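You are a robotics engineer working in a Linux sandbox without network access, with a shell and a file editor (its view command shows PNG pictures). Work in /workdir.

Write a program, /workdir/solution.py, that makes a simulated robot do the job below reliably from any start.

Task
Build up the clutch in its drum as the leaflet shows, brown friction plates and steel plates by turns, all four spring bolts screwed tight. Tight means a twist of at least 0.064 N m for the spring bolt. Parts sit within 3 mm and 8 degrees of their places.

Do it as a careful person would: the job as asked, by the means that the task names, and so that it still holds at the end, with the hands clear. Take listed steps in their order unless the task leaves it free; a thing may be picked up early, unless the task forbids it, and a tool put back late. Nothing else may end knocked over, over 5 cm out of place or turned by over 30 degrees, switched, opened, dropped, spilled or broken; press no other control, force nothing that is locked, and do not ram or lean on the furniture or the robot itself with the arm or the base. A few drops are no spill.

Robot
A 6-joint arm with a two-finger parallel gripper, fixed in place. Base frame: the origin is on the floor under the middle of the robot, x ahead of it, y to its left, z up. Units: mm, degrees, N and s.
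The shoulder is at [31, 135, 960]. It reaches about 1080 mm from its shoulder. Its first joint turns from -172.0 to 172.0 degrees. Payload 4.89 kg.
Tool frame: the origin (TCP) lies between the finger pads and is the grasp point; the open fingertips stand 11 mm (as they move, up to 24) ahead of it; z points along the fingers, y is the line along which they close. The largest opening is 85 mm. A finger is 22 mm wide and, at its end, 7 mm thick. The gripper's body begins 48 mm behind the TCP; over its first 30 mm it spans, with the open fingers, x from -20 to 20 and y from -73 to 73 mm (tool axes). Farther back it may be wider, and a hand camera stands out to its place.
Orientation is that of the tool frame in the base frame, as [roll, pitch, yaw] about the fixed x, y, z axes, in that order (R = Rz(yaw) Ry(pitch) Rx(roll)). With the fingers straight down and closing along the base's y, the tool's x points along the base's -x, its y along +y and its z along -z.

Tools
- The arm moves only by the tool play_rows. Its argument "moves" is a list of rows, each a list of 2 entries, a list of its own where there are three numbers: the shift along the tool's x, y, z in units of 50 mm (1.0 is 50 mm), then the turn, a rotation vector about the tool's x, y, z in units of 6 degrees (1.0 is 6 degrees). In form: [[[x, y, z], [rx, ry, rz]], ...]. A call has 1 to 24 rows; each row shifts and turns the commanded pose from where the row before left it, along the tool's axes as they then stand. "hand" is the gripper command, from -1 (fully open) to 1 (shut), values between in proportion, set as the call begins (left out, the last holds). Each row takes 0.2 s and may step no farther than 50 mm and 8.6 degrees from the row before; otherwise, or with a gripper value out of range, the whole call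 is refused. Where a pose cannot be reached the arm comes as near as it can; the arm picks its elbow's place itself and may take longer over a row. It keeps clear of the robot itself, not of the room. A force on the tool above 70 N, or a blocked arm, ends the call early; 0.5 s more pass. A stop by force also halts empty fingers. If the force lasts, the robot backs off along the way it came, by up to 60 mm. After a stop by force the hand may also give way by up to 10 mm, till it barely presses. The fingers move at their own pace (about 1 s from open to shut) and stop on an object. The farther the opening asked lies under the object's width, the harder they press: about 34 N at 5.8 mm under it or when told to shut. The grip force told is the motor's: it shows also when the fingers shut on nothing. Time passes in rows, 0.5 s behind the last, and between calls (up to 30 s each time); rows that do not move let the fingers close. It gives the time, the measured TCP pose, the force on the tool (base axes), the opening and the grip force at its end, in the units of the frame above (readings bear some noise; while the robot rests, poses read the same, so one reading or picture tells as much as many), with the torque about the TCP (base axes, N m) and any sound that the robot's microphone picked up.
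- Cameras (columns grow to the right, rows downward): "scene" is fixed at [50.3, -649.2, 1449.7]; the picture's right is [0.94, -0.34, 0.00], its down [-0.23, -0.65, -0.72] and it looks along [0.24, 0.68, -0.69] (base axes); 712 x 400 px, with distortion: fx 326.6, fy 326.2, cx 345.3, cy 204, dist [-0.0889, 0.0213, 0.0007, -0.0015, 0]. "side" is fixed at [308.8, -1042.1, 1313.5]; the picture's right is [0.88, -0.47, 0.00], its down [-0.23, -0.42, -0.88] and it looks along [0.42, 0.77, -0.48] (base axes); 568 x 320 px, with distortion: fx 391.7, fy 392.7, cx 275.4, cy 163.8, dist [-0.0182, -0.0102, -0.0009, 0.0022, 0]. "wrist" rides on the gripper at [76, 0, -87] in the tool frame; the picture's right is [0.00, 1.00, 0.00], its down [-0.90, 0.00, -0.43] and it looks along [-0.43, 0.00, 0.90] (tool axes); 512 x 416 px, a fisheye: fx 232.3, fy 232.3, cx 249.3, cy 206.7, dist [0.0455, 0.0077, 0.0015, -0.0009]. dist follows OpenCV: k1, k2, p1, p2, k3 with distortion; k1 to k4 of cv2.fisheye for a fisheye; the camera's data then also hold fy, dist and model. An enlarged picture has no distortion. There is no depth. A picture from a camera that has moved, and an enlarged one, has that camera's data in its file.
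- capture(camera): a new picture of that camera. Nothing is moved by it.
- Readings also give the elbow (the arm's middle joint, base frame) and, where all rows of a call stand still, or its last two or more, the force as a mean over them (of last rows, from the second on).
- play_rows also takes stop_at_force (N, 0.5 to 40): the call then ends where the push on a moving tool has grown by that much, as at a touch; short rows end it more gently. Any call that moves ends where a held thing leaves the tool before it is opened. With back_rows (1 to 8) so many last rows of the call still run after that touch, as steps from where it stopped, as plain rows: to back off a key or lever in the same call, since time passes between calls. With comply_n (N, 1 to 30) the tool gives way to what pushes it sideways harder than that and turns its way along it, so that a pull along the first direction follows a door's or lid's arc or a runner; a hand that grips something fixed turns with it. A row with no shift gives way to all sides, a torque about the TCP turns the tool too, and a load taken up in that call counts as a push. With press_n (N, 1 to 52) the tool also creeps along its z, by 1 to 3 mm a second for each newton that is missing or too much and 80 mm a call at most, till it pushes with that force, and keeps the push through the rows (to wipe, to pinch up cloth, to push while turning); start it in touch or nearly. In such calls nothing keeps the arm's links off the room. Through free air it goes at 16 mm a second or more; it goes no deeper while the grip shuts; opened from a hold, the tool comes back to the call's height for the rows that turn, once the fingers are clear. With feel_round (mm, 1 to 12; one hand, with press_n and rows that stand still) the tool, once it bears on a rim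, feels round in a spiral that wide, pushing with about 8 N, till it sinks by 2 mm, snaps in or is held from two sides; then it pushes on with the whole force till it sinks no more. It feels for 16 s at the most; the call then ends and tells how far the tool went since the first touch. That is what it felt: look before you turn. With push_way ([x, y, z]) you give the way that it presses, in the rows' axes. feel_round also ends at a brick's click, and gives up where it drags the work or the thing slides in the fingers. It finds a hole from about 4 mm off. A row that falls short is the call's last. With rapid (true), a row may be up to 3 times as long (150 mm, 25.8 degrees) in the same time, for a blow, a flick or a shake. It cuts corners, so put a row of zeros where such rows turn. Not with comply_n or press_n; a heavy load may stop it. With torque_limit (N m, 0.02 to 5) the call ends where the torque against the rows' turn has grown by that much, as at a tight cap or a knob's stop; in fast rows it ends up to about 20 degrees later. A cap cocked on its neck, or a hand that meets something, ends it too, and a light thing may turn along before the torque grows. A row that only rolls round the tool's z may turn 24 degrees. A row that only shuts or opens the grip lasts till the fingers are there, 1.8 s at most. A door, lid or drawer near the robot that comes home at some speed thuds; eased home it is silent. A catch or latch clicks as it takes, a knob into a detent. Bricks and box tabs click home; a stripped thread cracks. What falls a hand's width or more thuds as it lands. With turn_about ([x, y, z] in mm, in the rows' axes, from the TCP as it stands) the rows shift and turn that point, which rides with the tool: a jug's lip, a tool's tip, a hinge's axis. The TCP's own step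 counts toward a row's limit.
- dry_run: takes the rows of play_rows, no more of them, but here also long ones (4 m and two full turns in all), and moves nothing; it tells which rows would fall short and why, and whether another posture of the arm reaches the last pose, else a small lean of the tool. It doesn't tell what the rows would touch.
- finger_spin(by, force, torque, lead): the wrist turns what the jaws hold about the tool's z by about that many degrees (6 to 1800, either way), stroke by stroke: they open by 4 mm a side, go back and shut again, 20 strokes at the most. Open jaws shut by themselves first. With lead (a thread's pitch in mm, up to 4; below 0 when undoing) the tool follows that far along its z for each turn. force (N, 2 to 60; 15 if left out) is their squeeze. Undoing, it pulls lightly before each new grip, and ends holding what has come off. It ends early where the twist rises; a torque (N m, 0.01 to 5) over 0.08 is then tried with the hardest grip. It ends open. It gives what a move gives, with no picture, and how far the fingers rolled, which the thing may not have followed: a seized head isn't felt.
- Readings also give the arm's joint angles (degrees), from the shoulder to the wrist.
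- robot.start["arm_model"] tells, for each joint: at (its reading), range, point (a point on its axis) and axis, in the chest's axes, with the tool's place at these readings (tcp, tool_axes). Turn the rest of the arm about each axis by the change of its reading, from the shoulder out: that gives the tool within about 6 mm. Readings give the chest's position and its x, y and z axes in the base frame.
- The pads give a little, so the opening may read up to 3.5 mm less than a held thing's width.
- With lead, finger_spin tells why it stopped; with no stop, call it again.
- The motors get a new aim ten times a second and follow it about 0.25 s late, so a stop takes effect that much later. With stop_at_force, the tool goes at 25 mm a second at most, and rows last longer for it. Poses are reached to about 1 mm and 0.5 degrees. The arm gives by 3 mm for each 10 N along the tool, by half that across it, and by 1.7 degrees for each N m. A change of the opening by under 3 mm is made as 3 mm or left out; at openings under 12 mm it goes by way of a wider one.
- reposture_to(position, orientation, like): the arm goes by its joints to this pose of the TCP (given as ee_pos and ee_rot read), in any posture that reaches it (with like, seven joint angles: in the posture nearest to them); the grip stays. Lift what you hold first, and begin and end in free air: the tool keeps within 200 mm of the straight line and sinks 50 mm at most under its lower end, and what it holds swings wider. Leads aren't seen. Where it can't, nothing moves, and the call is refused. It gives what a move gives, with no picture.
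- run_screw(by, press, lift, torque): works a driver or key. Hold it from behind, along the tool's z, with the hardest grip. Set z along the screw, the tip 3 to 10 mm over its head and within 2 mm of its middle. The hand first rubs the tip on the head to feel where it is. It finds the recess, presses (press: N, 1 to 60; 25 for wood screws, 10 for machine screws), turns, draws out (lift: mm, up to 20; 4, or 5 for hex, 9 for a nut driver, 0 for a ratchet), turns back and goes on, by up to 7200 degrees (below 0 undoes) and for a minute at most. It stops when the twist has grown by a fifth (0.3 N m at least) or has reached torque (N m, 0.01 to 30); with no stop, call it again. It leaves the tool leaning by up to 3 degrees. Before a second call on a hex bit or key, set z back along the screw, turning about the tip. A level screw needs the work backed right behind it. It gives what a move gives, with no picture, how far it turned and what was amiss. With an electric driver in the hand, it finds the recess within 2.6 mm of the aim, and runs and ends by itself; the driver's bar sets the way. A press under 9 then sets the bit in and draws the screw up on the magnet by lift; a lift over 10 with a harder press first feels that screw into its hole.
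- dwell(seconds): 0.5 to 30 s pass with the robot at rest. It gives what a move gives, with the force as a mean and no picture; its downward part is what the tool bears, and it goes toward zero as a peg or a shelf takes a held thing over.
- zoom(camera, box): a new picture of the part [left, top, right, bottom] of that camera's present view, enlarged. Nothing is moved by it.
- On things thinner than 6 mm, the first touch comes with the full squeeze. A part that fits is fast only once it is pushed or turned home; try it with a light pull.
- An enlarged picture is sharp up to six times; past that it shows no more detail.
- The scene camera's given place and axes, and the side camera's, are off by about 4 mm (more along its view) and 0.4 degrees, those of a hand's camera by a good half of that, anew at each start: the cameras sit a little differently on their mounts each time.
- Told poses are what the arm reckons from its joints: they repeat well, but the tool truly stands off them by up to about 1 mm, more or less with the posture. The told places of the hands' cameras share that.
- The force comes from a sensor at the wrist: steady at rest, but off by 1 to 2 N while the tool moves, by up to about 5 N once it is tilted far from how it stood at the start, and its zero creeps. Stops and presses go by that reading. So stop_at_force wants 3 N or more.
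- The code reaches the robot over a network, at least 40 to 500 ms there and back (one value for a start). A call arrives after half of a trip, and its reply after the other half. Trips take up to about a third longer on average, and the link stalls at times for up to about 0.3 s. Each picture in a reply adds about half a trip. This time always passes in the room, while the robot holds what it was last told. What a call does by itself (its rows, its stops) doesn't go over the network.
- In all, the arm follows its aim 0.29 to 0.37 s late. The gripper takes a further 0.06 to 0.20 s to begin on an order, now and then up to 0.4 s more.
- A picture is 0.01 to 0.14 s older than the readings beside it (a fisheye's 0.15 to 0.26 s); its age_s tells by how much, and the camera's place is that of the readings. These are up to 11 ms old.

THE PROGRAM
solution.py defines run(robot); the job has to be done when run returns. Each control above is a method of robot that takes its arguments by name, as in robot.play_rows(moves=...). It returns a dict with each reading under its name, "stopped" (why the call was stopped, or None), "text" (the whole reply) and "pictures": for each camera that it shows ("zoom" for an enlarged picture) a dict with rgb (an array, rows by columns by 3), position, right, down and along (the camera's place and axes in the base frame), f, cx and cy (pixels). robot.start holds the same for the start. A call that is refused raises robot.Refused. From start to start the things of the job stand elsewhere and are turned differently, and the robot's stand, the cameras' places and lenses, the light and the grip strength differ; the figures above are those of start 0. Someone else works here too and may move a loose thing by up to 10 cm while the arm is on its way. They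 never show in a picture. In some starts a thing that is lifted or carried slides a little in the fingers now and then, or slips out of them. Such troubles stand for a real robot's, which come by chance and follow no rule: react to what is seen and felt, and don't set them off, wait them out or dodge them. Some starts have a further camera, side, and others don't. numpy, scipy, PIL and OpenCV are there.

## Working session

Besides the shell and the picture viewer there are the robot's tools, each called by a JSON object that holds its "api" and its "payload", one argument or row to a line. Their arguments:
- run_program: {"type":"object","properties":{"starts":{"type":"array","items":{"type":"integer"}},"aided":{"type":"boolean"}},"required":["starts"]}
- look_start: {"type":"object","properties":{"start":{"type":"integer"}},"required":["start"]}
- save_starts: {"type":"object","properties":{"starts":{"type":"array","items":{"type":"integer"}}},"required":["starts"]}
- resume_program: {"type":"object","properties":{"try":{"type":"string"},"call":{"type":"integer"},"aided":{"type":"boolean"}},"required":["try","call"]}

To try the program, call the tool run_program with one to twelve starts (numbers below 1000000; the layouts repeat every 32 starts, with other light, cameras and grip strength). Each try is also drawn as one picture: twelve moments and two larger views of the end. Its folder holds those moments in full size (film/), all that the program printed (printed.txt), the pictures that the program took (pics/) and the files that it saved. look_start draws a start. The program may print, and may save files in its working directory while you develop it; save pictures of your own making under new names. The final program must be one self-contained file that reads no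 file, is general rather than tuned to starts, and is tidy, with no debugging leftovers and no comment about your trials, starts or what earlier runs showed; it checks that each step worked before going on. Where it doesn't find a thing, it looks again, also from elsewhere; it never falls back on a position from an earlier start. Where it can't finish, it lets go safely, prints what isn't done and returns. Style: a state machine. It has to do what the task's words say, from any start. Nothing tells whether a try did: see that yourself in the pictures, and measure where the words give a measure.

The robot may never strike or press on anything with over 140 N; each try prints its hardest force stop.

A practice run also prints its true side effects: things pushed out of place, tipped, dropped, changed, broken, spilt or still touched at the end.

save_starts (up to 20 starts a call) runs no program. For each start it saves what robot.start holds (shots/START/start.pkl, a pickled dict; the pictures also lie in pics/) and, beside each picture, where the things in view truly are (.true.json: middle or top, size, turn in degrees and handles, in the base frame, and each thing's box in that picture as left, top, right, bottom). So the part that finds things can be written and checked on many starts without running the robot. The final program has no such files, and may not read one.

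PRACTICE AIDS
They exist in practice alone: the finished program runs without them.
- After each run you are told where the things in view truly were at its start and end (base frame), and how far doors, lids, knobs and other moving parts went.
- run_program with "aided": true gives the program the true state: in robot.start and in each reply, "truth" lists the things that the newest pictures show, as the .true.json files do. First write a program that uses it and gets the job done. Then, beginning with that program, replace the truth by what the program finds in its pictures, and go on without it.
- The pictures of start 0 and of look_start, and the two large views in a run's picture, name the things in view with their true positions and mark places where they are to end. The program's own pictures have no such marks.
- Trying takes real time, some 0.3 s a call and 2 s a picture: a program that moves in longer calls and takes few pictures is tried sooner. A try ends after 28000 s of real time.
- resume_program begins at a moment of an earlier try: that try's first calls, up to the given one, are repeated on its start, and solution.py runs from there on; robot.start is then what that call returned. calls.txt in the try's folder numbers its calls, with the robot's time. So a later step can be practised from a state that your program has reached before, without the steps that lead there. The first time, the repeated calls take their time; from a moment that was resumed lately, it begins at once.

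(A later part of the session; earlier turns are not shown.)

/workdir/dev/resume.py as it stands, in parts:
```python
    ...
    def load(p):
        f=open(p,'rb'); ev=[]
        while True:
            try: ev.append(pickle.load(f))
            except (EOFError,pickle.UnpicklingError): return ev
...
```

{"api": "run_program", "payload": {
  "starts": [352,353,354,355,356,357,358,360,361,363,365,367]
}}

```text
start 352: the program ran to its end; ended at 2052 s after 550 calls; force stops 0; side effects: none; picture: runs/049_start352/film.png
truly, at the start (base frame, mm): bronze thrust washer middle [610.0, -236.0, 758.0], turned -90.0 degrees; clutch hub middle [626.0, -127.0, 765.0], turned -94.0 degrees; brown friction plate middle [692.0, 204.0, 759.0], turned -98.0 degrees; steel plate middle [826.0, -452.0, 758.0], turned -85.0 degrees; brown friction plate middle [669.0, 56.0, 759.0], turned -88.0 degrees; steel plate middle [821.0, -602.0, 758.0], turned -71.0 degrees; brown friction plate middle [850.0, 180.0, 759.0], turned -78.0 degrees; steel plate middle [661.0, -597.0, 758.0], turned -57.0 degrees; brown friction plate middle [828.0, 32.0, 759.0], turned -68.0 degrees; pressure plate middle [792.0, -446.0, 769.0], turned 18.0 degrees; blue clutch spring middle [719.0, -252.0, 760.0], turned 173.0 degrees; blue clutch spring middle [759.0, -274.0, 759.0], turned 72.0 degrees; blue clutch spring middle [813.0, -329.0, 751.0], turned 178.0 degrees; blue clutch spring middle [655.0, -326.0, 760.0], turned -90.0 degrees; spring bolt middle [655.0, -236.0, 765.0], turned -90.0 degrees; spring bolt middle [655.0, -281.0, 765.0], turned -90.0 degrees
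truly, at the end (base frame, mm): bronze thrust washer middle [820.0, -215.0, 781.0], turned -71.0 degrees; clutch hub middle [820.0, -215.0, 807.0], turned -93.0 degrees; brown friction plate middle [820.0, -215.0, 799.0], turned -120.0 degrees; steel plate middle [820.0, -215.0, 801.0], turned -93.0 degrees; brown friction plate middle [820.0, -215.0, 793.0], turned -90.0 degrees; steel plate middle [820.0, -215.0, 790.0], turned -63.0 degrees; brown friction plate middle [820.0, -215.0, 788.0], turned -90.0 degrees; steel plate middle [820.0, -215.0, 796.0], turned -63.0 degrees; brown friction plate middle [820.0, -215.0, 804.0], turned -90.0 degrees; pressure plate middle [820.0, -215.0, 816.0], turned 89.0 degrees; blue clutch spring middle [803.0, -196.0, 821.0], turned 160.0 degrees; blue clutch spring middle [838.0, -234.0, 821.0], turned 140.0 degrees; blue clutch spring middle [801.0, -233.0, 821.0], turned -119.0 degrees; blue clutch spring middle [839.0, -197.0, 821.0], turned -40.0 degrees; spring bolt middle [839.0, -198.0, 833.0], turned -56.0 degrees; spring bolt middle [800.0, -232.0, 833.0], turned -63.0 degrees
The clutch is built up and its four bolts are tight.

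start 353: the program ran to its end; ended at 1735 s after 507 calls; force stops 0; side effects: none; picture: runs/049_start353/film.png
truly, at the start (base frame, mm): bronze thrust washer middle [610.0, -236.0, 758.0], turned -90.0 degrees; clutch hub middle [602.0, -144.0, 765.0], turned 179.0 degrees; brown friction plate middle [674.0, 188.0, 759.0], turned -79.0 degrees; steel plate middle [822.0, -456.0, 758.0], turned -66.0 degrees; brown friction plate middle [703.0, 41.0, 759.0], turned -69.0 degrees; steel plate middle [866.0, -599.0, 758.0], turned -52.0 degrees; brown friction plate middle [831.0, 219.0, 759.0], turned -59.0 degrees; steel plate middle [714.0, -646.0, 758.0], turned -38.0 degrees; brown friction plate middle [860.0, 72.0, 759.0], turned -49.0 degrees; pressure plate middle [687.0, -502.0, 767.0], turned 6.0 degrees; blue clutch spring middle [777.0, -134.0, 759.0], turned 126.0 degrees; blue clutch spring middle [731.0, -279.0, 755.0], turned 88.0 degrees; blue clutch spring middle [754.0, -318.0, 751.0], turned 46.0 degrees; blue clutch spring middle [655.0, -326.0, 760.0], turned -90.0 degrees; spring bolt middle [689.0, -205.0, 752.0], turned -180.0 degrees; spring bolt middle [655.0, -281.0, 765.0], turned -90.0 degrees
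truly, at the end (base frame, mm): bronze thrust washer middle [820.0, -215.0, 781.0], turned -68.0 degrees; clutch hub middle [820.0, -215.0, 807.0], turned 177.0 degrees; brown friction plate middle [820.0, -215.0, 788.0], turned -90.0 degrees; steel plate middle [820.0, -215.0, 790.0], turned -93.0 degrees; brown friction plate middle [820.0, -215.0, 799.0], turned -90.0 degrees; steel plate middle [820.0, -215.0, 801.0], turned -63.0 degrees; brown friction plate middle [820.0, -215.0, 793.0], turned -90.0 degrees; steel plate middle [820.0, -215.0, 796.0], turned -63.0 degrees; brown friction plate middle [820.0, -215.0, 804.0], turned -60.0 degrees; pressure plate middle [820.0, -216.0, 816.0], turned -1.0 degrees; blue clutch spring middle [837.0, -234.0, 821.0], turned 157.0 degrees; blue clutch spring middle [840.0, -197.0, 821.0], turned -35.0 degrees; blue clutch spring middle [801.0, -233.0, 821.0], turned 150.0 degrees; blue clutch spring middle [802.0, -197.0, 821.0], turned -78.0 degrees; spring bolt middle [803.0, -196.0, 833.0], turned -175.0 degrees; spring bolt middle [801.0, -233.0, 833.0], turned -62.0 degrees
The clutch is built up and its four bolts are tight.

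start 354: the program ran to its end; ended at 1671 s after 496 calls; force stops 0; side effects: none; picture: runs/049_start354/film.png
truly, at the start (base frame, mm): bronze thrust washer middle [599.0, -120.0, 758.0], turned -85.0 degrees; clutch hub middle [653.0, 6.0, 765.0], turned -80.0 degrees; brown friction plate middle [684.0, 341.0, 759.0], turned -88.0 degrees; steel plate middle [835.0, -299.0, 758.0], turned -78.0 degrees; brown friction plate middle [689.0, 191.0, 759.0], turned -78.0 degrees; steel plate middle [848.0, -449.0, 758.0], turned -64.0 degrees; brown friction plate middle [844.0, 346.0, 759.0], turned -68.0 degrees; steel plate middle [689.0, -463.0, 758.0], turned -50.0 degrees; brown friction plate middle [848.0, 196.0, 759.0], turned -58.0 degrees; pressure plate middle [768.0, -327.0, 767.0], turned 148.0 degrees; blue clutch spring middle [688.0, -112.0, 760.0], turned -85.0 degrees; blue clutch spring middle [741.0, -133.0, 759.0], turned 139.0 degrees; blue clutch spring middle [822.0, -173.0, 749.0], turned 10.0 degrees; blue clutch spring middle [651.0, -206.0, 760.0], turned -85.0 degrees; spring bolt middle [644.0, -116.0, 765.0], turned -85.0 degrees; spring bolt middle [647.0, -161.0, 765.0], turned -85.0 degrees
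truly, at the end (base frame, mm): bronze thrust washer middle [820.0, -65.0, 781.0], turned -49.0 degrees; clutch hub middle [820.0, -65.0, 807.0], turned -92.0 degrees; brown friction plate middle [820.0, -65.0, 804.0], turned -120.0 degrees; steel plate middle [820.0, -65.0, 801.0], turned -92.0 degrees; brown friction plate middle [820.0, -65.0, 793.0], turned -90.0 degrees; steel plate middle [820.0, -65.0, 790.0], turned -62.0 degrees; brown friction plate middle [820.0, -65.0, 788.0], turned -90.0 degrees; steel plate middle [820.0, -65.0, 796.0], turned -62.0 degrees; brown friction plate middle [820.0, -65.0, 799.0], turned -60.0 degrees; pressure plate middle [819.0, -65.0, 816.0], turned 180.0 degrees; blue clutch spring middle [838.0, -47.0, 821.0], turned -37.0 degrees; blue clutch spring middle [801.0, -83.0, 821.0], turned 152.0 degrees; blue clutch spring middle [838.0, -83.0, 821.0], turned -151.0 degrees; blue clutch spring middle [802.0, -46.0, 821.0], turned -90.0 degrees; spring bolt middle [839.0, -47.0, 833.0], turned -100.0 degrees; spring bolt middle [802.0, -46.0, 833.0], turned -40.0 degrees
The clutch is built up and its four bolts are tight.

start 355: the program ran to its end; ended at 1816 s after 537 calls; force stops 0; side effects: none; picture: runs/049_start355/film.png
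truly, at the start (base frame, mm): bronze thrust washer middle [656.0, -89.0, 758.0], turned -89.0 degrees; clutch hub middle [700.0, 13.0, 765.0], turned -90.0 degrees; brown friction plate middle [743.0, 357.0, 759.0], turned -93.0 degrees; steel plate middle [861.0, -306.0, 758.0], turned -76.0 degrees; brown friction plate middle [735.0, 207.0, 759.0], turned -83.0 degrees; steel plate middle [879.0, -455.0, 758.0], turned -62.0 degrees; brown friction plate middle [903.0, 349.0, 759.0], turned -73.0 degrees; steel plate middle [720.0, -474.0, 758.0], turned -48.0 degrees; brown friction plate middle [895.0, 199.0, 759.0], turned -63.0 degrees; pressure plate middle [790.0, -333.0, 767.0], turned -154.0 degrees; blue clutch spring middle [769.0, -4.0, 749.0], turned 87.0 degrees; blue clutch spring middle [747.0, -132.0, 760.0], turned -89.0 degrees; blue clutch spring middle [866.0, -182.0, 751.0], turned 119.0 degrees; blue clutch spring middle [661.0, -156.0, 760.0], turned -54.0 degrees; spring bolt middle [728.0, -73.0, 761.0], turned -169.0 degrees; spring bolt middle [702.0, -133.0, 765.0], turned -89.0 degrees
truly, at the end (base frame, mm): bronze thrust washer middle [870.0, -65.0, 781.0], turned -167.0 degrees; clutch hub middle [870.0, -65.0, 807.0], turned -90.0 degrees; brown friction plate middle [870.0, -65.0, 804.0], turned -120.0 degrees; steel plate middle [870.0, -65.0, 801.0], turned -89.0 degrees; brown friction plate middle [870.0, -65.0, 788.0], turned -90.0 degrees; steel plate middle [870.0, -65.0, 790.0], turned -59.0 degrees; brown friction plate middle [870.0, -65.0, 799.0], turned -90.0 degrees; steel plate middle [870.0, -65.0, 796.0], turned -59.0 degrees; brown friction plate middle [870.0, -65.0, 793.0], turned -90.0 degrees;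 pressure plate middle [870.0, -66.0, 816.0], turned -179.0 degrees; blue clutch spring middle [889.0, -84.0, 821.0], turned 34.0 degrees; blue clutch spring middle [889.0, -47.0, 821.0], turned -125.0 degrees; blue clutch spring middle [852.0, -48.0, 821.0], turned 131.0 degrees; blue clutch spring middle [852.0, -84.0, 821.0], turned 76.0 degrees; spring bolt middle [888.0, -47.0, 833.0], turned 139.0 degrees; spring bolt middle [889.0, -84.0, 833.0], turned -102.0 degrees
The clutch is built up and its four bolts are tight.

start 356: the program ran to its end; ended at 1975 s after 501 calls; force stops 0; side effects: none; picture: runs/049_start356/film.png
truly, at the start (base frame, mm): bronze thrust washer middle [547.0, -245.0, 758.0], turned -135.0 degrees; clutch hub middle [656.0, -205.0, 765.0], turned -134.0 degrees; brown friction plate middle [895.0, -1.0, 759.0], turned -138.0 degrees; steel plate middle [541.0, -583.0, 758.0], turned -133.0 degrees; brown friction plate middle [784.0, -101.0, 759.0], turned -128.0 degrees; steel plate middle [425.0, -678.0, 758.0], turned -119.0 degrees; brown friction plate middle [1002.0, -120.0, 759.0], turned -118.0 degrees; steel plate middle [323.0, -555.0, 758.0], turned -105.0 degrees; brown friction plate middle [891.0, -220.0, 759.0], turned -108.0 degrees; pressure plate middle [405.0, -474.0, 767.0], turned 1.0 degrees; blue clutch spring middle [611.0, -308.0, 760.0], turned -135.0 degrees; blue clutch spring middle [618.0, -383.0, 759.0], turned -177.0 degrees; blue clutch spring middle [666.0, -449.0, 759.0], turned -29.0 degrees; blue clutch spring middle [515.0, -340.0, 760.0], turned -135.0 degrees; spring bolt middle [579.0, -276.0, 765.0], turned -135.0 degrees; spring bolt middle [547.0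, -308.0, 765.0], turned -135.0 degrees
truly, at the end (base frame, mm): bronze thrust washer middle [710.0, -379.0, 781.0], turned -178.0 degrees; clutch hub middle [710.0, -378.0, 807.0], turned -137.0 degrees; brown friction plate middle [711.0, -378.0, 799.0], turned -135.0 degrees; steel plate middle [710.0, -378.0, 796.0], turned -136.0 degrees; brown friction plate middle [711.0, -378.0, 793.0], turned -135.0 degrees; steel plate middle [711.0, -378.0, 790.0], turned -106.0 degrees; brown friction plate middle [711.0, -378.0, 804.0], turned -135.0 degrees; steel plate middle [710.0, -378.0, 801.0], turned -106.0 degrees; brown friction plate middle [711.0, -378.0, 788.0], turned -105.0 degrees; pressure plate middle [711.0, -379.0, 816.0], turned 135.0 degrees; blue clutch spring middle [710.0, -404.0, 821.0], turned -72.0 degrees; blue clutch spring middle [710.0, -352.0, 821.0], turned 124.0 degrees; blue clutch spring middle [684.0, -378.0, 821.0], turned -45.0 degrees; blue clutch spring middle [736.0, -379.0, 821.0], turned 75.0 degrees; spring bolt middle [684.0, -377.0, 833.0], turned -129.0 degrees; spring bolt middle [736.0, -379.0, 833.0], turned -129.0 degrees
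The clutch is built up and its four bolts are tight.

start 357: the program ran to its end; ended at 1550 s after 495 calls; force stops 0; side effects: none; picture: runs/049_start357/film.png
truly, at the start (base frame, mm): bronze thrust washer middle [710.0, -186.0, 758.0], turned -90.0 degrees; clutch hub middle [752.0, -82.0, 765.0], turned -93.0 degrees; brown friction plate middle [764.0, 239.0, 759.0], turned -95.0 degrees; steel plate middle [968.0, -468.0, 758.0], turned -102.0 degrees; brown friction plate middle [750.0, 90.0, 759.0], turned -85.0 degrees; steel plate middle [918.0, -610.0, 758.0], turned -88.0 degrees; brown friction plate middle [923.0, 225.0, 759.0], turned -75.0 degrees; steel plate middle [767.0, -557.0, 758.0], turned -74.0 degrees; brown friction plate middle [910.0, 75.0, 759.0], turned -65.0 degrees; pressure plate middle [779.0, -507.0, 769.0], turned -12.0 degrees; blue clutch spring middle [800.0, -186.0, 760.0], turned -90.0 degrees; blue clutch spring middle [831.0, -240.0, 760.0], turned 128.0 degrees; blue clutch spring middle [861.0, -294.0, 751.0], turned -71.0 degrees; blue clutch spring middle [755.0, -276.0, 760.0], turned -90.0 degrees; spring bolt middle [755.0, -186.0, 765.0], turned -90.0 degrees; spring bolt middle [755.0, -231.0, 765.0], turned -90.0 degrees
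truly, at the end (base frame, mm): bronze thrust washer middle [920.0, -165.0, 781.0], turned -58.0 degrees; clutch hub middle [920.0, -165.0, 807.0], turned -93.0 degrees; brown friction plate middle [920.0, -165.0, 804.0], turned -120.0 degrees; steel plate middle [920.0, -165.0, 790.0], turned -92.0 degrees; brown friction plate middle [920.0, -165.0, 799.0], turned -90.0 degrees; steel plate middle [920.0, -165.0, 796.0], turned -152.0 degrees; brown friction plate middle [920.0, -165.0, 793.0], turned -90.0 degrees; steel plate middle [920.0, -165.0, 801.0], turned -62.0 degrees; brown friction plate middle [920.0, -165.0, 788.0], turned -90.0 degrees; pressure plate middle [921.0, -165.0, 816.0], turned -91.0 degrees; blue clutch spring middle [901.0, -183.0, 821.0], turned -28.0 degrees; blue clutch spring middle [939.0, -147.0, 821.0], turned 176.0 degrees; blue clutch spring middle [902.0, -146.0, 821.0], turned -71.0 degrees; blue clutch spring middle [938.0, -184.0, 821.0], turned -98.0 degrees; spring bolt middle [939.0, -148.0, 833.0], turned -110.0 degrees; spring bolt middle [938.0, -184.0, 833.0], turned -110.0 degrees
The clutch is built up and its four bolts are tight.

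start 358: the program ran to its end; ended at 1642 s after 532 calls; force stops 0; side effects: none; picture: runs/049_start358/film.png
truly, at the start (base frame, mm): bronze thrust washer middle [560.0, -236.0, 758.0], turned -90.0 degrees; clutch hub middle [599.0, -141.0, 765.0], turned -89.0 degrees; brown friction plate middle [662.0, 171.0, 759.0], turned -92.0 degrees; steel plate middle [794.0, -456.0, 758.0], turned -81.0 degrees; brown friction plate middle [656.0, 21.0, 759.0], turned -82.0 degrees; steel plate middle [799.0, -606.0, 758.0], turned -67.0 degrees; brown friction plate middle [822.0, 164.0, 759.0], turned -72.0 degrees; steel plate middle [639.0, -611.0, 758.0], turned -53.0 degrees; brown friction plate middle [816.0, 15.0, 759.0], turned -62.0 degrees; pressure plate middle [713.0, -543.0, 769.0], turned 17.0 degrees; blue clutch spring middle [679.0, -249.0, 755.0], turned 75.0 degrees; blue clutch spring middle [650.0, -281.0, 760.0], turned -90.0 degrees; blue clutch spring middle [650.0, -326.0, 760.0], turned -90.0 degrees; blue clutch spring middle [605.0, -326.0, 760.0], turned -90.0 degrees; spring bolt middle [605.0, -236.0, 765.0], turned -90.0 degrees; spring bolt middle [605.0, -281.0, 765.0], turned -90.0 degrees
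truly, at the end (base frame, mm): bronze thrust washer middle [770.0, -215.0, 781.0], turned -80.0 degrees; clutch hub middle [770.0, -215.0, 807.0], turned -91.0 degrees; brown friction plate middle [770.0, -215.0, 799.0], turned -90.0 degrees; steel plate middle [770.0, -215.0, 790.0], turned -90.0 degrees; brown friction plate middle [770.0, -215.0, 804.0], turned -90.0 degrees; steel plate middle [770.0, -215.0, 801.0], turned -60.0 degrees; brown friction plate middle [770.0, -215.0, 788.0], turned -90.0 degrees; steel plate middle [770.0, -215.0, 796.0], turned -60.0 degrees; brown friction plate middle [770.0, -215.0, 793.0], turned -60.0 degrees; pressure plate middle [770.0, -215.0, 816.0], turned 90.0 degrees; blue clutch spring middle [788.0, -233.0, 821.0], turned -16.0 degrees; blue clutch spring middle [752.0, -233.0, 821.0], turned -26.0 degrees; blue clutch spring middle [752.0, -197.0, 821.0], turned -88.0 degrees; blue clutch spring middle [789.0, -197.0, 821.0], turned -37.0 degrees; spring bolt middle [751.0, -233.0, 833.0], turned -58.0 degrees; spring bolt middle [788.0, -234.0, 833.0], turned -63.0 degrees
The clutch is built up and its four bolts are tight.

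start 360: the program ran to its end; ended at 1783 s after 538 calls; force stops 0; side effects: none; picture: runs/049_start360/film.png
truly, at the start (base frame, mm): bronze thrust washer middle [660.0, -236.0, 758.0], turned -90.0 degrees; clutch hub middle [690.0, -130.0, 765.0], turned -95.0 degrees; brown friction plate middle [781.0, 222.0, 759.0], turned -101.0 degrees; steel plate middle [922.0, -497.0, 758.0], turned -97.0 degrees; brown friction plate middle [752.0, 75.0, 759.0], turned -91.0 degrees; steel plate middle [885.0, -642.0, 758.0], turned -83.0 degrees; brown friction plate middle [938.0, 191.0, 759.0], turned -81.0 degrees; steel plate middle [730.0, -603.0, 758.0], turned -69.0 degrees; brown friction plate middle [910.0, 44.0, 759.0], turned -71.0 degrees; pressure plate middle [729.0, -503.0, 769.0], turned 114.0 degrees; blue clutch spring middle [788.0, -186.0, 759.0], turned 54.0 degrees; blue clutch spring middle [801.0, -280.0, 759.0], turned -174.0 degrees; blue clutch spring middle [794.0, -336.0, 749.0], turned -90.0 degrees; blue clutch spring middle [705.0, -326.0, 760.0], turned -90.0 degrees; spring bolt middle [705.0, -236.0, 765.0], turned -90.0 degrees; spring bolt middle [705.0, -281.0, 765.0], turned -90.0 degrees
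truly, at the end (base frame, mm): bronze thrust washer middle [870.0, -216.0, 781.0], turned -59.0 degrees; clutch hub middle [870.0, -215.0, 807.0], turned -92.0 degrees; brown friction plate middle [870.0, -215.0, 804.0], turned -120.0 degrees; steel plate middle [870.0, -215.0, 790.0], turned -91.0 degrees; brown friction plate middle [870.0, -215.0, 799.0], turned -120.0 degrees; steel plate middle [870.0, -215.0, 796.0], turned 29.0 degrees; brown friction plate middle [870.0, -215.0, 788.0], turned -90.0 degrees; steel plate middle [870.0, -215.0, 801.0], turned -61.0 degrees; brown friction plate middle [870.0, -215.0, 793.0], turned -90.0 degrees; pressure plate middle [871.0, -216.0, 816.0], turned 89.0 degrees; blue clutch spring middle [887.0, -233.0, 821.0], turned -174.0 degrees; blue clutch spring middle [850.0, -233.0, 821.0], turned -163.0 degrees; blue clutch spring middle [888.0, -197.0, 821.0], turned 12.0 degrees; blue clutch spring middle [851.0, -196.0, 821.0], turned -89.0 degrees; spring bolt middle [889.0, -198.0, 833.0], turned -52.0 degrees; spring bolt middle [888.0, -234.0, 833.0], turned -53.0 degrees
The clutch is built up and its four bolts are tight.

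start 361: the program ran to its end; ended at 1585 s after 490 calls; force stops 0; side effects: none; picture: runs/049_start361/film.png
truly, at the start (base frame, mm): bronze thrust washer middle [560.0, 114.0, 758.0], turned -90.0 degrees; clutch hub middle [592.0, 218.0, 765.0], turned -94.0 degrees; brown friction plate middle [659.0, 553.0, 759.0], turned -89.0 degrees; steel plate middle [799.0, -128.0, 758.0], turned -90.0 degrees; brown friction plate middle [662.0, 403.0, 759.0], turned -79.0 degrees; steel plate middle [781.0, -277.0, 758.0], turned -76.0 degrees; brown friction plate middle [819.0, 557.0, 759.0], turned -69.0 degrees; steel plate middle [623.0, -258.0, 758.0], turned -62.0 degrees; brown friction plate middle [822.0, 407.0, 759.0], turned -59.0 degrees; pressure plate middle [639.0, -161.0, 769.0], turned -11.0 degrees; blue clutch spring middle [666.0, 177.0, 749.0], turned -91.0 degrees; blue clutch spring middle [650.0, 69.0, 760.0], turned -90.0 degrees; blue clutch spring middle [797.0, 28.0, 749.0], turned 9.0 degrees; blue clutch spring middle [605.0, 24.0, 760.0], turned -90.0 degrees; spring bolt middle [605.0, 114.0, 765.0], turned -90.0 degrees; spring bolt middle [605.0, 69.0, 765.0], turned -90.0 degrees
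truly, at the end (base frame, mm): bronze thrust washer middle [770.0, 135.0, 781.0], turned -142.0 degrees; clutch hub middle [770.0, 135.0, 807.0], turned -94.0 degrees; brown friction plate middle [770.0, 135.0, 799.0], turned -90.0 degrees; steel plate middle [770.0, 135.0, 796.0], turned -93.0 degrees; brown friction plate middle [770.0, 135.0, 793.0], turned -90.0 degrees; steel plate middle [770.0, 135.0, 790.0], turned -63.0 degrees; brown friction plate middle [770.0, 135.0, 804.0], turned -90.0 degrees; steel plate middle [770.0, 135.0, 801.0], turned -63.0 degrees; brown friction plate middle [770.0, 135.0, 788.0], turned -60.0 degrees; pressure plate middle [770.0, 135.0, 816.0], turned -2.0 degrees; blue clutch spring middle [788.0, 116.0, 821.0], turned -149.0 degrees; blue clutch spring middle [753.0, 154.0, 821.0], turned -111.0 degrees; blue clutch spring middle [751.0, 118.0, 821.0], turned 121.0 degrees; blue clutch spring middle [789.0, 153.0, 821.0], turned -40.0 degrees; spring bolt middle [790.0, 152.0, 833.0], turned -91.0 degrees; spring bolt middle [750.0, 118.0, 833.0], turned -91.0 degrees
The clutch is built up and its four bolts are tight.

start 363: the program ran to its end; ended at 1663 s after 514 calls; force stops 0; side effects: none; picture: runs/049_start363/film.png
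truly, at the start (base frame, mm): bronze thrust washer middle [710.0, -186.0, 758.0], turned -90.0 degrees; clutch hub middle [730.0, -71.0, 765.0], turned -86.0 degrees; brown friction plate middle [752.0, 244.0, 759.0], turned -85.0 degrees; steel plate middle [960.0, -442.0, 758.0], turned -91.0 degrees; brown friction plate middle [764.0, 94.0, 759.0], turned -75.0 degrees; steel plate middle [939.0, -591.0, 758.0], turned -77.0 degrees; brown friction plate middle [911.0, 257.0, 759.0], turned -65.0 degrees; steel plate middle [781.0, -569.0, 758.0], turned -63.0 degrees; brown friction plate middle [924.0, 108.0, 759.0], turned -55.0 degrees; pressure plate middle [916.0, -444.0, 769.0], turned -110.0 degrees; blue clutch spring middle [800.0, -186.0, 760.0], turned -90.0 degrees; blue clutch spring middle [869.0, -241.0, 759.0], turned 152.0 degrees; blue clutch spring middle [800.0, -276.0, 760.0], turned -90.0 degrees; blue clutch spring middle [755.0, -276.0, 760.0], turned -90.0 degrees; spring bolt middle [755.0, -186.0, 765.0], turned -90.0 degrees; spring bolt middle [755.0, -231.0, 765.0], turned -90.0 degrees
truly, at the end (base frame, mm): bronze thrust washer middle [920.0, -165.0, 781.0], turned -37.0 degrees; clutch hub middle [920.0, -165.0, 807.0], turned -92.0 degrees; brown friction plate middle [920.0, -165.0, 804.0], turned -120.0 degrees; steel plate middle [920.0, -165.0, 796.0], turned -91.0 degrees; brown friction plate middle [920.0, -165.0, 799.0], turned -90.0 degrees; steel plate middle [920.0, -165.0, 801.0], turned -61.0 degrees; brown friction plate middle [920.0, -165.0, 793.0], turned -90.0 degrees; steel plate middle [920.0, -165.0, 790.0], turned -61.0 degrees; brown friction plate middle [920.0, -165.0, 788.0], turned -60.0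 degrees; pressure plate middle [919.0, -166.0, 816.0], turned -91.0 degrees; blue clutch spring middle [938.0, -147.0, 821.0], turned -39.0 degrees; blue clutch spring middle [937.0, -184.0, 821.0], turned 71.0 degrees; blue clutch spring middle [902.0, -147.0, 821.0], turned -98.0 degrees; blue clutch spring middle [901.0, -183.0, 821.0], turned -28.0 degrees; spring bolt middle [938.0, -184.0, 833.0], turned -107.0 degrees; spring bolt middle [901.0, -183.0, 833.0], turned -108.0 degrees
The clutch is built up and its four bolts are tight.

start 365: the program ran to its end; ended at 1709 s after 503 calls; force stops 0; side effects: none; picture: runs/049_start365/film.png
truly, at the start (base frame, mm): bronze thrust washer middle [710.0, -136.0, 758.0], turned -90.0 degrees; clutch hub middle [729.0, -34.0, 765.0], turned -96.0 degrees; brown friction plate middle [741.0, 277.0, 759.0], turned -87.0 degrees; steel plate middle [916.0, -349.0, 758.0], turned -73.0 degrees; brown friction plate middle [748.0, 127.0, 759.0], turned -77.0 degrees; steel plate middle [942.0, -497.0, 758.0], turned -59.0 degrees; brown friction plate middle [901.0, 284.0, 759.0], turned -67.0 degrees; steel plate middle [784.0, -524.0, 758.0], turned -45.0 degrees; brown friction plate middle [907.0, 134.0, 759.0], turned -57.0 degrees; pressure plate middle [898.0, -375.0, 769.0], turned 50.0 degrees; blue clutch spring middle [862.0, -50.0, 759.0], turned -47.0 degrees; blue clutch spring middle [797.0, -157.0, 760.0], turned -123.0 degrees; blue clutch spring middle [955.0, -221.0, 751.0], turned -117.0 degrees; blue clutch spring middle [755.0, -226.0, 760.0], turned -90.0 degrees; spring bolt middle [755.0, -136.0, 765.0], turned -90.0 degrees; spring bolt middle [755.0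, -181.0, 765.0], turned -90.0 degrees
truly, at the end (base frame, mm): bronze thrust washer middle [920.0, -115.0, 781.0], turned -45.0 degrees; clutch hub middle [920.0, -115.0, 807.0], turned -92.0 degrees; brown friction plate middle [920.0, -115.0, 804.0], turned -90.0 degrees; steel plate middle [920.0, -115.0, 801.0], turned -92.0 degrees; brown friction plate middle [920.0, -115.0, 799.0], turned -90.0 degrees; steel plate middle [920.0, -115.0, 790.0], turned -62.0 degrees; brown friction plate middle [920.0, -115.0, 788.0], turned -90.0 degrees; steel plate middle [920.0, -115.0, 796.0], turned -62.0 degrees; brown friction plate middle [920.0, -115.0, 793.0], turned -60.0 degrees; pressure plate middle [919.0, -115.0, 816.0], turned 0.0 degrees; blue clutch spring middle [939.0, -97.0, 821.0], turned -143.0 degrees; blue clutch spring middle [938.0, -134.0, 821.0], turned -75.0 degrees; blue clutch spring middle [902.0, -133.0, 821.0], turned -27.0 degrees; blue clutch spring middle [902.0, -97.0, 821.0], turned -98.0 degrees; spring bolt middle [902.0, -96.0, 833.0], turned -110.0 degrees; spring bolt middle [938.0, -134.0, 833.0], turned -108.0 degrees
The clutch is built up and its four bolts are tight.

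start 367: the program ran to its end; ended at 1650 s after 479 calls; force stops 0; side effects: none; picture: runs/049_start367/film.png
truly, at the start (base frame, mm): bronze thrust washer middle [590.0, -259.0, 758.0], turned -82.0 degrees; clutch hub middle [660.0, -137.0, 765.0], turned -96.0 degrees; brown friction plate middle [681.0, 188.0, 759.0], turned -78.0 degrees; steel plate middle [842.0, -471.0, 758.0], turned -83.0 degrees; brown friction plate middle [711.0, 41.0, 759.0], turned -68.0 degrees; steel plate middle [840.0, -621.0, 758.0], turned -70.0 degrees; brown friction plate middle [838.0, 220.0, 759.0], turned -58.0 degrees; steel plate middle [680.0, -619.0, 758.0], turned -56.0 degrees; brown friction plate middle [868.0, 73.0, 759.0], turned -48.0 degrees; pressure plate middle [734.0, -477.0, 765.0], turned 10.0 degrees; blue clutch spring middle [679.0, -247.0, 760.0], turned -82.0 degrees; blue clutch spring middle [727.0, -296.0, 753.0], turned -78.0 degrees; blue clutch spring middle [872.0, -320.0, 751.0], turned -160.0 degrees; blue clutch spring middle [646.0, -342.0, 760.0], turned -82.0 degrees; spring bolt middle [634.0, -253.0, 765.0], turned -82.0 degrees; spring bolt middle [640.0, -297.0, 765.0], turned -82.0 degrees
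truly, at the end (base frame, mm): bronze thrust washer middle [820.0, -215.0, 781.0], turned -57.0 degrees; clutch hub middle [820.0, -215.0, 807.0], turned -93.0 degrees; brown friction plate middle [820.0, -215.0, 804.0], turned -120.0 degrees; steel plate middle [820.0, -215.0, 790.0], turned -92.0 degrees; brown friction plate middle [820.0, -215.0, 799.0], turned -90.0 degrees; steel plate middle [820.0, -215.0, 801.0], turned -62.0 degrees; brown friction plate middle [820.0, -215.0, 793.0], turned -90.0 degrees; steel plate middle [820.0, -215.0, 796.0], turned -62.0 degrees; brown friction plate middle [820.0, -215.0, 788.0], turned -90.0 degrees; pressure plate middle [819.0, -215.0, 816.0], turned -1.0 degrees; blue clutch spring middle [802.0, -196.0, 821.0], turned -79.0 degrees; blue clutch spring middle [839.0, -197.0, 821.0], turned -170.0 degrees; blue clutch spring middle [838.0, -234.0, 821.0], turned -127.0 degrees; blue clutch spring middle [801.0, -233.0, 821.0], turned 3.0 degrees; spring bolt middle [837.0, -234.0, 833.0], turned -57.0 degrees; spring bolt middle [801.0, -233.0, 833.0], turned -58.0 degrees
The clutch is built up and its four bolts are tight.
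```

```bash
cd /workdir; python3 dev/odd.py 049 -q -n14 2>&1 | cut -c1-190 | head -150
```

```text
== 049_start352
#45 held washer [0.4 -1.2 1.2] [0.3 -1.0 0.0] 1.00
#65 held hub [0.9 -1.3 0.6] [0.1 -0.1 -0.1] 0.87
#101 steel down True -0.54 [-0.0 0.4 -0.5]
#105 held steel [1.0 -0.7 -1.2] [0.6 -0.2 1.0] 0.14
#105 slid [-6.7 0.7 3.3] [-0.1 16.8 -1.4] 0.23
#105 dropped None P[822.7 -216.9 856.8][0.8 179.8 -1.1]
#193 choose <pressure [792.1 -447.8 769.7] y18 t0.1> True 0.02
#202 aside 1.38 P[666.2 -448.0 757.2][0.0 0.0 23.5]
#258 held pressure [0.9 -1.3 0.3] [0.2 0.0 0.3] 0.90
#260 pressure insert True 26.98 [0.4 0.7 27.0] [0.8 -0.5 0.5]
#262 felt [-0.1 -0.1 -0.9] [0.8 -0.2 0.5]
#285 spring insert True 20.82 [0.5 -0.3 20.8] [0.5 0.2 0.5]
...
#526 held bolt [0.8 -0.9 0.4] [-0.0 -0.4 -4.0] 0.47
END #550 t2052 cpu 198.44
== 049_start353
#94 held friction [0.8 -0.2 -0.6] [1.2 1.3 1.3] 0.10
#94 slid [6.4 -0.7 1.6] [0.7 -24.8 -0.3] 0.15
#94 dropped None P[818.6 -216.1 852.6][16.1 178.7 0.7]
#129 steel down True -0.28 [0.2 -1.1 -0.3]
#189 friction down True 0.63 [0.0 -0.6 0.6]
#209 steel down False -1.74 [0.5 0.2 -1.7]
#255 pressure insert True 27.34 [0.4 0.2 27.3] [1.1 0.1 1.2]
#257 felt [-0.1 -0.2 -0.5] [0.4 -0.1 0.7]
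#264 verify pressure [1.0 -1.3 0.4] 0.15 -0.24 0.78
#279 spring insert True 21.46 [0.3 0.7 21.5] [0.6 0.3 -0.1]
#281 felt [-2.0 0.1 -1.8] [1.7 -0.1 1.6]
#304 spring insert True 21.83 [0.0 -0.1 21.8] [0.3 0.2 1.7]
...
#355 felt [2.7 3.3 -3.1] [-2.1 -0.4 9.3]
END #507 t1734 cpu 104.66
== 049_start354
#125 friction down True -0.38 [0.8 -0.3 -0.4]
#145 steel down True -0.29 [-0.1 0.5 -0.3]
#178 choose <pressure [769.9 -327.5 766.9] y58 t8.4> True 0.41
#187 aside 1.67 P[689.7 -461.5 759.4][0.0 0.0 63.8]
#220 friction down True 0.31 [0.7 -0.1 0.3]
#314 spring insert True 22.45 [-0.1 -0.0 22.4] [1.2 -0.1 0.3]
#316 felt [-0.4 0.9 -1.3] [2.2 0.2 1.3]
#471 bolt insert True 7.06 [1.0 -0.2 7.1] [1.4 -0.7 0.9]
#473 felt [-0.5 -0.3 1.1] [0.8 -0.3 0.1]
#474 felt on [-0.5 -0.3 1.1] [1.0 -0.9 2.1]
END #496 t1671 cpu 155.92
== 049_start355
#82 friction down False -1.66 [0.6 -0.4 -1.7]
#135 choose <steel [719.7 -473.1 756.7] y12 t0.5> False 28.18
#176 choose <pressure [790.0 -332.3 766.8] y26 t7.1> True 0.28
#185 aside 1.67 P[718.7 -471.9 759.7][0.0 0.0 24.4]
#264 STOPPED stopped in row 6: the held thing left the tool; the commanded pose is now the measured one
#264 dropped stopped in row 6: the held thing left the tool; the commanded pose is now the measured one P[834.6 -57.9 881.3][
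#282 on clutch <spring [823.9 -106.0 834.7] y25 t28.8> 0.20
#307 spring insert True 22.05 [0.1 -0.2 22.0] [-0.4 0.5 -0.9]
#309 felt [1.8 -1.3 -2.9] [-4.5 7.5 7.8]
#351 spring carry 21.62 [888.1 -82.8 817.6]
#353 spring place [0.0 0.0 0.0] 0.00
#355 spring insert True 15.60 [-0.1 -0.2 15.6] [0.7 0.6 1.7]
...
#382 felt [0.0 -1.5 -8.0] [-0.9 -0.5 1.1]
END #537 t1816 cpu 188.66
== 049_start356
#45 held washer [-1.8 0.7 0.7] [0.1 -0.3 0.0] 0.98
#54 verify wide [0.9 0.6 1.0] 5.57 35.03 0.93
#58 settle [0.2 -0.4 0.9] [-0.1 0.3 0.5]
#59 settled [-0.9 -1.1 -0.4] [0.5 0.2 -0.7]
#193 steel down True -0.08 [-0.1 -0.5 -0.1]
#213 friction down False -1.29 [-0.9 0.5 -1.4]
#261 spring insert True 22.09 [0.1 0.6 22.1] [-0.2 1.0 0.5]
#263 felt [-0.3 0.9 15.2] [0.1 -0.2 -0.6]
#264 felt on [0.0 0.7 14.1] [0.9 -0.7 -1.6]
#267 held spring [-1.6 0.2 0.2] [0.2 -6.1 0.0] 0.79
#271 spring insert True 20.13 [-0.3 0.4 20.1] [0.5 0.1 0.4]
#273 felt [-0.0 -3.0 -2.9] [0.2 0.3 0.8]
...
#469 locate <bolt [546.3 -306.6 764.5] y-82 t22.1> [-1.0 1.4 -0.2] 0.44
END #501 t1975 cpu 1381.53
== 049_start357
#30 survey {'steel plate': 1}
#46 held washer [0.2 -1.1 1.3] [0.1 -1.0 -0.0] 1.00
#135 choose <steel [917.6 -611.1 757.6] y2 t0.3> False 28.58
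#176 choose <pressure [778.7 -507.6 769.9] y78 t0.0> True 0.02
#185 aside 4.38 P[751.5 -83.2 739.8][0.0 0.0 113.1]
#243 pressure insert True 27.12 [0.1 0.5 27.1] [0.4 0.2 0.5]
#245 felt [1.4 0.5 -0.2] [0.2 0.4 0.4]
#252 verify pressure [1.7 -1.1 -0.1] 0.14 -0.05 0.75
#288 spring place [-0.1 0.7 0.0] 0.35
#290 spring insert True 21.80 [-0.3 0.4 21.8] [0.6 0.4 0.6]
#292 felt [0.4 0.3 -1.4] [0.6 0.8 0.9]
#314 spring insert True 20.85 [-0.4 0.5 20.9] [0.3 1.1 -0.8]
...
#341 felt [3.1 -0.6 -1.9] [-3.8 2.1 2.0]
END #495 t1550 cpu 78.06
== 049_start358
#125 friction down True 0.29 [-0.1 -0.2 0.3]
#138 choose <pressure [713.6 -542.2 768.5] y17 t2.3> True 0.08
#147 aside 1.26 P[634.6 -459.8 757.9][0.0 0.0 31.3]
#181 friction down True -0.31 [-0.3 0.4 -0.3]
#270 spring insert True 21.29 [1.0 -0.8 21.3] [0.5 -0.7 0.9]
#272 felt [-1.6 0.6 -3.3] [1.0 -0.6 1.0]
#314 held spring [-0.1 0.3 0.1] [-0.4 -2.5 -0.0] 0.83
#316 spring insert True 22.21 [-0.1 -0.4 22.2] [-0.1 -1.1 1.5]
#318 felt [-0.9 0.8 -1.1] [0.1 -0.6 1.7]
#339 spring place [0.0 0.0 0.0] 0.00
#341 spring insert True 21.48 [0.1 0.4 21.5] [0.2 -0.3 -2.2]
#343 felt [1.6 -0.5 -2.5] [-0.8 0.6 5.6]
...
#510 felt on [-2.7 2.0 4.7] [0.0 -0.2 0.7]
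END #532 t1642 cpu 99.06
== 049_start360
#30 survey {'steel plate': 1}
#46 held washer [0.1 -0.8 1.4] [0.1 -0.7 -0.0] 1.00
#135 choose <steel [885.4 -642.8 756.7] y7 t0.3> False 25.30
#143 steel down False -0.63 [-1.0 -0.1 -1.5]
#176 choose <pressure [728.4 -503.6 768.2] y24 t1.1> True 0.01
#185 aside 3.88 P[691.6 -131.4 739.9][0.0 0.0 58.2]
#221 held friction [-0.6 -0.3 0.7] [-0.5 -0.0 0.4] 0.11
#221 slid [6.5 -0.0 5.1] [-1.8 -21.3 -0.4] 0.18
#221 dropped None P[873.0 -215.1 855.4][-30.4 -176.9 0.3]
#244 friction down False -1.50 [0.8 -0.4 -1.4]
#270 locate <pressure [692.1 -131.8 751.0] y58 t0.2> [0.8 0.7 0.2] 0.03
#288 pressure insert True 27.09 [0.4 0.3 27.1] [-0.2 -1.1 -0.3]
...
#384 felt [0.6 2.1 -7.1] [0.5 -3.0 0.6]
END #538 t1782 cpu 210.40
== 049_start361
#175 choose <pressure [639.1 -160.8 768.5] y79 t1.3> True 0.04
#184 aside 1.74 P[798.6 -128.1 758.3][0.0 0.0 100.2]
#264 spring insert True 20.48 [0.7 -0.0 20.5] [0.1 -0.6 0.6]
#266 felt [2.7 0.9 -3.2] [-0.8 -1.9 2.4]
#311 spring place [0.0 0.0 0.0] 0.00
#334 held spring [0.1 0.0 0.1] [-0.0 -5.3 -0.1] 0.74
#334 spring place [0.0 0.0 0.0] 0.00
#336 spring insert True 15.62 [0.7 -0.1 15.6] [1.5 -1.6 1.9]
#338 felt [-0.4 -0.7 -7.0] [1.2 -0.7 2.7]
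END #490 t1585 cpu 138.30
== 049_start363
#30 survey {'steel plate': 1}
#50 held washer [0.3 -0.3 1.7] [0.1 -0.9 0.0] 1.00
#86 friction down False -1.72 [0.3 0.2 -1.7]
#139 choose <pressure [916.1 -443.8 768.1] y70 t0.2> True 3.21
#148 aside 2.01 P[800.5 -420.0 756.5][0.0 0.0 80.4]
#160 steel down False -1.66 [0.2 0.9 -1.7]
#180 friction down False -1.79 [0.7 -0.5 -1.8]
#193 choose <steel [940.1 -591.3 756.1] y14 t0.1> True 33.92
#202 steel down False -0.93 [-0.7 -0.2 -1.8]
#204 aside 14.81 P[780.5 -568.7 757.9][0.0 0.0 21.6]
#215 locate <steel [779.5 -570.1 756.2] y22 t0.3> [-1.2 -1.1 -3.2] 0.98
#219 steel down True 0.09 [1.0 0.7 0.1]
...
#416 held bolt [0.3 0.2 -0.1] [0.0 -0.0 -0.4] 0.49
```

View /workdir/runs/049_start352/film.png

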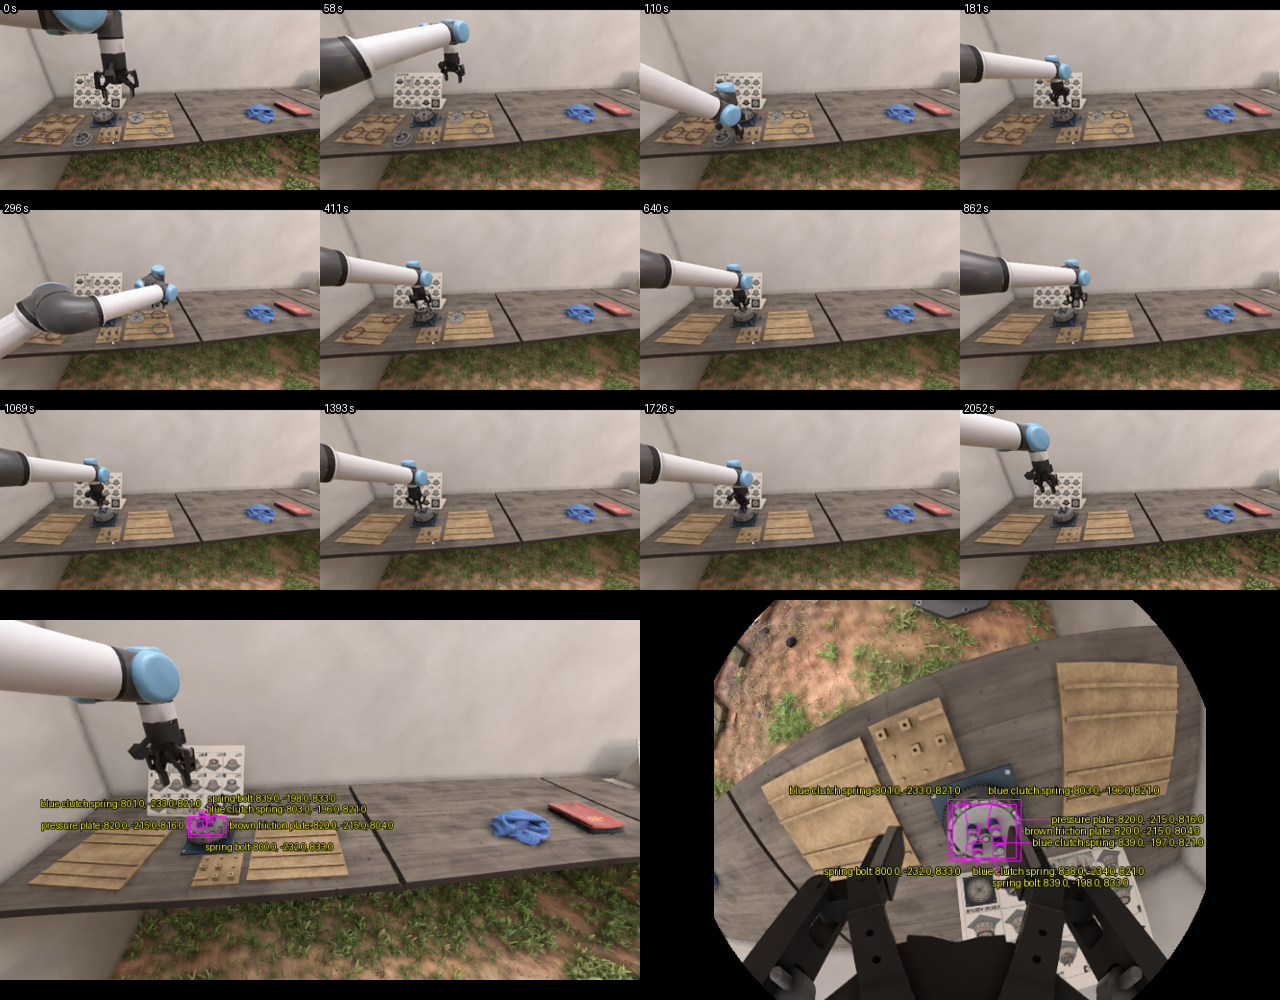

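```bash
cd /workdir; cat dev/lg.sh; dev/lg.sh 049_start352 92 135 | cut -c1-170; echo; dev/lg.sh 049_start353 80 112 | cut -c1-170; echo;  dev/lg.sh 049_start360 207 245 | cut -c1-170
```

```text
#!/bin/bash
# lg.sh run [from call] [to call] [grep -v pattern]
awk -v a=${2:-0} -v b=${3:-99999} '{n=substr($1,2)+0; if (substr($1,1,1)!="#" || (n>=a && n<=b)) print}' /workdir/runs/$1/log.txt | grep -v "${4:-identify}" | sed 's/ t[0-9]* / /' | cut -c1-170
#94 verify friction [-0.5 0.1 0.5] 0.47 -0.02 0.60
#94 hub -0.13 0.86
#94 choose <steel [661.3 -598.6 758.1] y3 t0.7> False 8.00
#97 locate <steel [661.4 -598.1 757.3] y3 t0.3> [0.1 0.5 -0.8] 1.00
#97 grasp lean 0.00 entry 61.80 cost 2.00 
#101 down True -0.54 [-0.0 0.4 -0.5]
#102 gripped 72.50 0.00
#103 carry 0.28 [820.6 -216.4 808.2]
#105 held steel [1.0 -0.7 -1.2] [0.6 -0.2 1.0] 0.14
#105 slid [-6.7 0.7 3.3] [-0.1 16.8 -1.4] 0.23
#105 dropped None P[822.7 -216.9 856.8][0.8 179.8 -1.1]
#113 choose <steel [821.1 -603.9 758.0] y19 t0.5> False 10.52
#116 locate <steel [821.4 -603.3 757.3] y19 t0.2> [0.3 0.5 -0.7] 0.99
#116 grasp lean 16.00 entry 61.80 cost 5.20 
#120 down False -0.91 [-0.0 -0.3 -0.9]
#121 gripped 71.90 0.00
#122 carry 1.65 [820.6 -216.4 810.6]
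#124 held steel [0.5 -1.2 -0.8] [0.1 -0.2 0.2] 0.81
#124 place [-0.1 0.2 -0.0] 0.72
#126 insert False 0.52 [0.1 0.2 0.5] [1.1 -0.2 0.5]
#133 verify steel [-0.1 -0.5 -0.2] 0.27 0.08 0.89
#133 hub -0.11 0.85
#133 choose <friction [670.4 53.9 759.2] y2 t0.5> False 3.39

#83 verify hub [0.6 -0.2 -0.0] 0.12 0.21 0.85
#83 choose <friction [860.5 70.1 760.0] y11 t0.2> False 1.92
#86 locate <friction [859.8 70.5 760.0] y11 t0.6> [-0.7 0.4 -0.0] 0.73
#86 grasp lean 0.00 entry 64.30 cost 0.00 
#90 down False -1.02 [-0.1 1.0 -1.0]
#91 gripped 78.00 0.20
#92 carry 0.17 [820.0 -216.7 809.8]
#94 held friction [0.8 -0.2 -0.6] [1.2 1.3 1.3] 0.10
#94 slid [6.4 -0.7 1.6] [0.7 -24.8 -0.3] 0.15
#94 dropped None P[818.6 -216.1 852.6][16.1 178.7 0.7]
#102 choose <friction [674.5 185.7 759.6] y11 t0.5> False 2.04
#105 locate <friction [674.0 186.3 759.6] y11 t0.5> [-0.6 0.6 0.0] 0.69
#105 grasp lean 0.00 entry 68.30 cost 2.00 
#109 down False -0.82 [0.2 -0.0 -0.8]
#110 gripped 78.00 0.00
#111 carry 0.17 [820.0 -216.7 810.4]

#210 verify steel [-0.5 -0.3 -0.2] 0.21 -0.25 0.89
#210 hub 90.06 0.93
#210 choose <friction [781.4 221.3 759.7] y19 t0.7> False 2.37
#213 locate <friction [782.0 221.4 758.8] y19 t0.2> [0.7 0.2 -0.9] 0.73
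#213 grasp lean 0.00 entry 68.30 cost 2.00 
#217 down False 0.04 [0.6 -0.3 0.0]
#218 gripped 78.00 0.00
#219 carry 0.05 [870.6 -215.8 809.9]
#221 held friction [-0.6 -0.3 0.7] [-0.5 -0.0 0.4] 0.11
#221 slid [6.5 -0.0 5.1] [-1.8 -21.3 -0.4] 0.18
#221 dropped None P[873.0 -215.1 855.4][-30.4 -176.9 0.3]
#237 choose <friction [851.1 -124.2 785.1] y114 t42.6> False 7.25
#240 locate <friction [851.5 -124.1 783.9] y114 t42.2> [0.5 0.1 -1.1] 0.70
#240 grasp lean 18.25 entry 64.30 cost 4.80 
#244 down False -1.50 [0.8 -0.4 -1.4]
#245 gripped 77.50 0.00
```

```bash
cd /workdir; for r in runs/049*; do echo $r $(tail -1 $r/log.txt) $(grep -c . $r/log.txt) $(grep -c dropped $r/log.txt) $(grep -c "screwed" $r/log.txt); done; grep -n "" runs/049_start356/log.txt | awk 'NR%12==0' | cut -c1-120 | head -40; nproc
```

```text
runs/049_start352 #550 t2052 cpu 198.44 301 1 4
runs/049_start353 #507 t1734 cpu 104.66 270 1 4
runs/049_start354 #496 t1671 cpu 155.92 261 0 4
runs/049_start355 #537 t1816 cpu 188.66 282 1 4
runs/049_start356 #501 t1975 cpu 1381.53 279 0 4
runs/049_start357 #495 t1550 cpu 78.06 265 0 4
runs/049_start358 #532 t1642 cpu 99.06 290 0 4
runs/049_start360 #538 t1782 cpu 210.40 329 1 4
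runs/049_start361 #490 t1585 cpu 138.30 253 0 4
runs/049_start363 #514 t1663 cpu 77.17 291 0 4
runs/049_start365 #503 t1709 cpu 99.42 272 0 4
runs/049_start367 #479 t1650 cpu 114.21 264 0 4
12:#26 t60 identify [539.5 -582.0 757.5] <steel [540.1 -582.2 757.5] y16 t0.8> 0.87 2
24:#30 t78 identify [583.0 -318.0 813.6] <washer [585.5 -316.9 806.1] y0 t0.8> 0.08 2
36:#30 t78 identify [496.6 -256.8 752.0] <kit [496.5 -255.7 753.9] y-48 t1.5> 0.13 2
48:#43 t113 carry 0.05 [710.7 -378.1 799.5]
60:#72 t177 down False 0.24 [-0.0 0.8 0.2]
72:#94 t229 carry 0.06 [710.7 -378.1 810.1]
84:#116 t281 held steel [-0.8 0.6 -1.7] [0.1 -0.2 -0.1] 0.83
96:#137 t332 place [0.1 0.1 -0.3] 0.77
108:#159 t383 insert False -0.15 [1.2 0.8 -0.1] [-0.3 0.9 -0.4]
120:#186 t440 verify friction [-0.1 0.2 0.6] 0.29 0.12 0.68
132:#206 t487 hub 44.92 0.85
144:#226 t529 choose <pressure [404.3 -474.1 767.9] y1 t0.3> False 0.24
156:#251 t614 locate <spring [618.4 -383.0 758.4] y4 t0.4> [0.6 0.1 -1.9] 0.89
168:#267 t649 carry 1.43 [710.8 -352.1 810.0]
180:#291 t762 carry 1.20 [684.7 -378.2 810.0]
192:#317 t880 carry 0.09 [710.8 -404.1 810.0]
204:#341 t1000 gripped 18.70 16.70
216:#365 t1076 down False -0.39 [0.3 -0.1 -0.4]
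228:#392 t1283 hub 43.46 0.96
240:#419 t1407 spin None 1050.00 [-0.0 -0.3 -2.6]
252:#441 t1542 held bolt [-0.9 0.4 -0.7] [-0.0 0.0 0.7] 0.53
264:#469 t1752 again <bolt [541.8 -306.9 764.4] y37 t2.1> 0.82
276:#493 t1957 spin TWIST 203.00 [-0.5 -0.6 -6.6]
2
```

```bash
cd /workdir; cat > /tmp/gaps.py <<'E'
import sys,pickle
for run in sys.argv[1:]:
    f=open(f'runs/{run}/record.pkl','rb'); r=pickle.load(f); t=0; n=0; out=[]
    while True:
        try: name,kw,r=pickle.load(f)
        except EOFError: break
        n+=1
        if isinstance(r,dict) and 'time_s' in r:
            dt=r['time_s']-t; t=r['time_s']
            rows=len(kw.get('moves',[]))
            if dt>14 and name!='finger_spin': out.append(f"#{n} {name[:4]}{'*' if 'feel_round' in kw else ''} {dt:.0f}")
    print(run,out)
E
python3 /tmp/gaps.py 049_start356 049_start357; head -5 runs/049_start356/calls.txt
```

```text
049_start356 ['#247 play 32', '#281 play 32', '#286 play 32', '#305 play 32', '#310 play 32', '#331 play 32', '#336 play 32', '#348 play* 20']
049_start357 []
1 1.1 s play_rows
2 5.1 s play_rows
3 5.5 s zoom
4 12.7 s play_rows
5 13.1 s zoom
```

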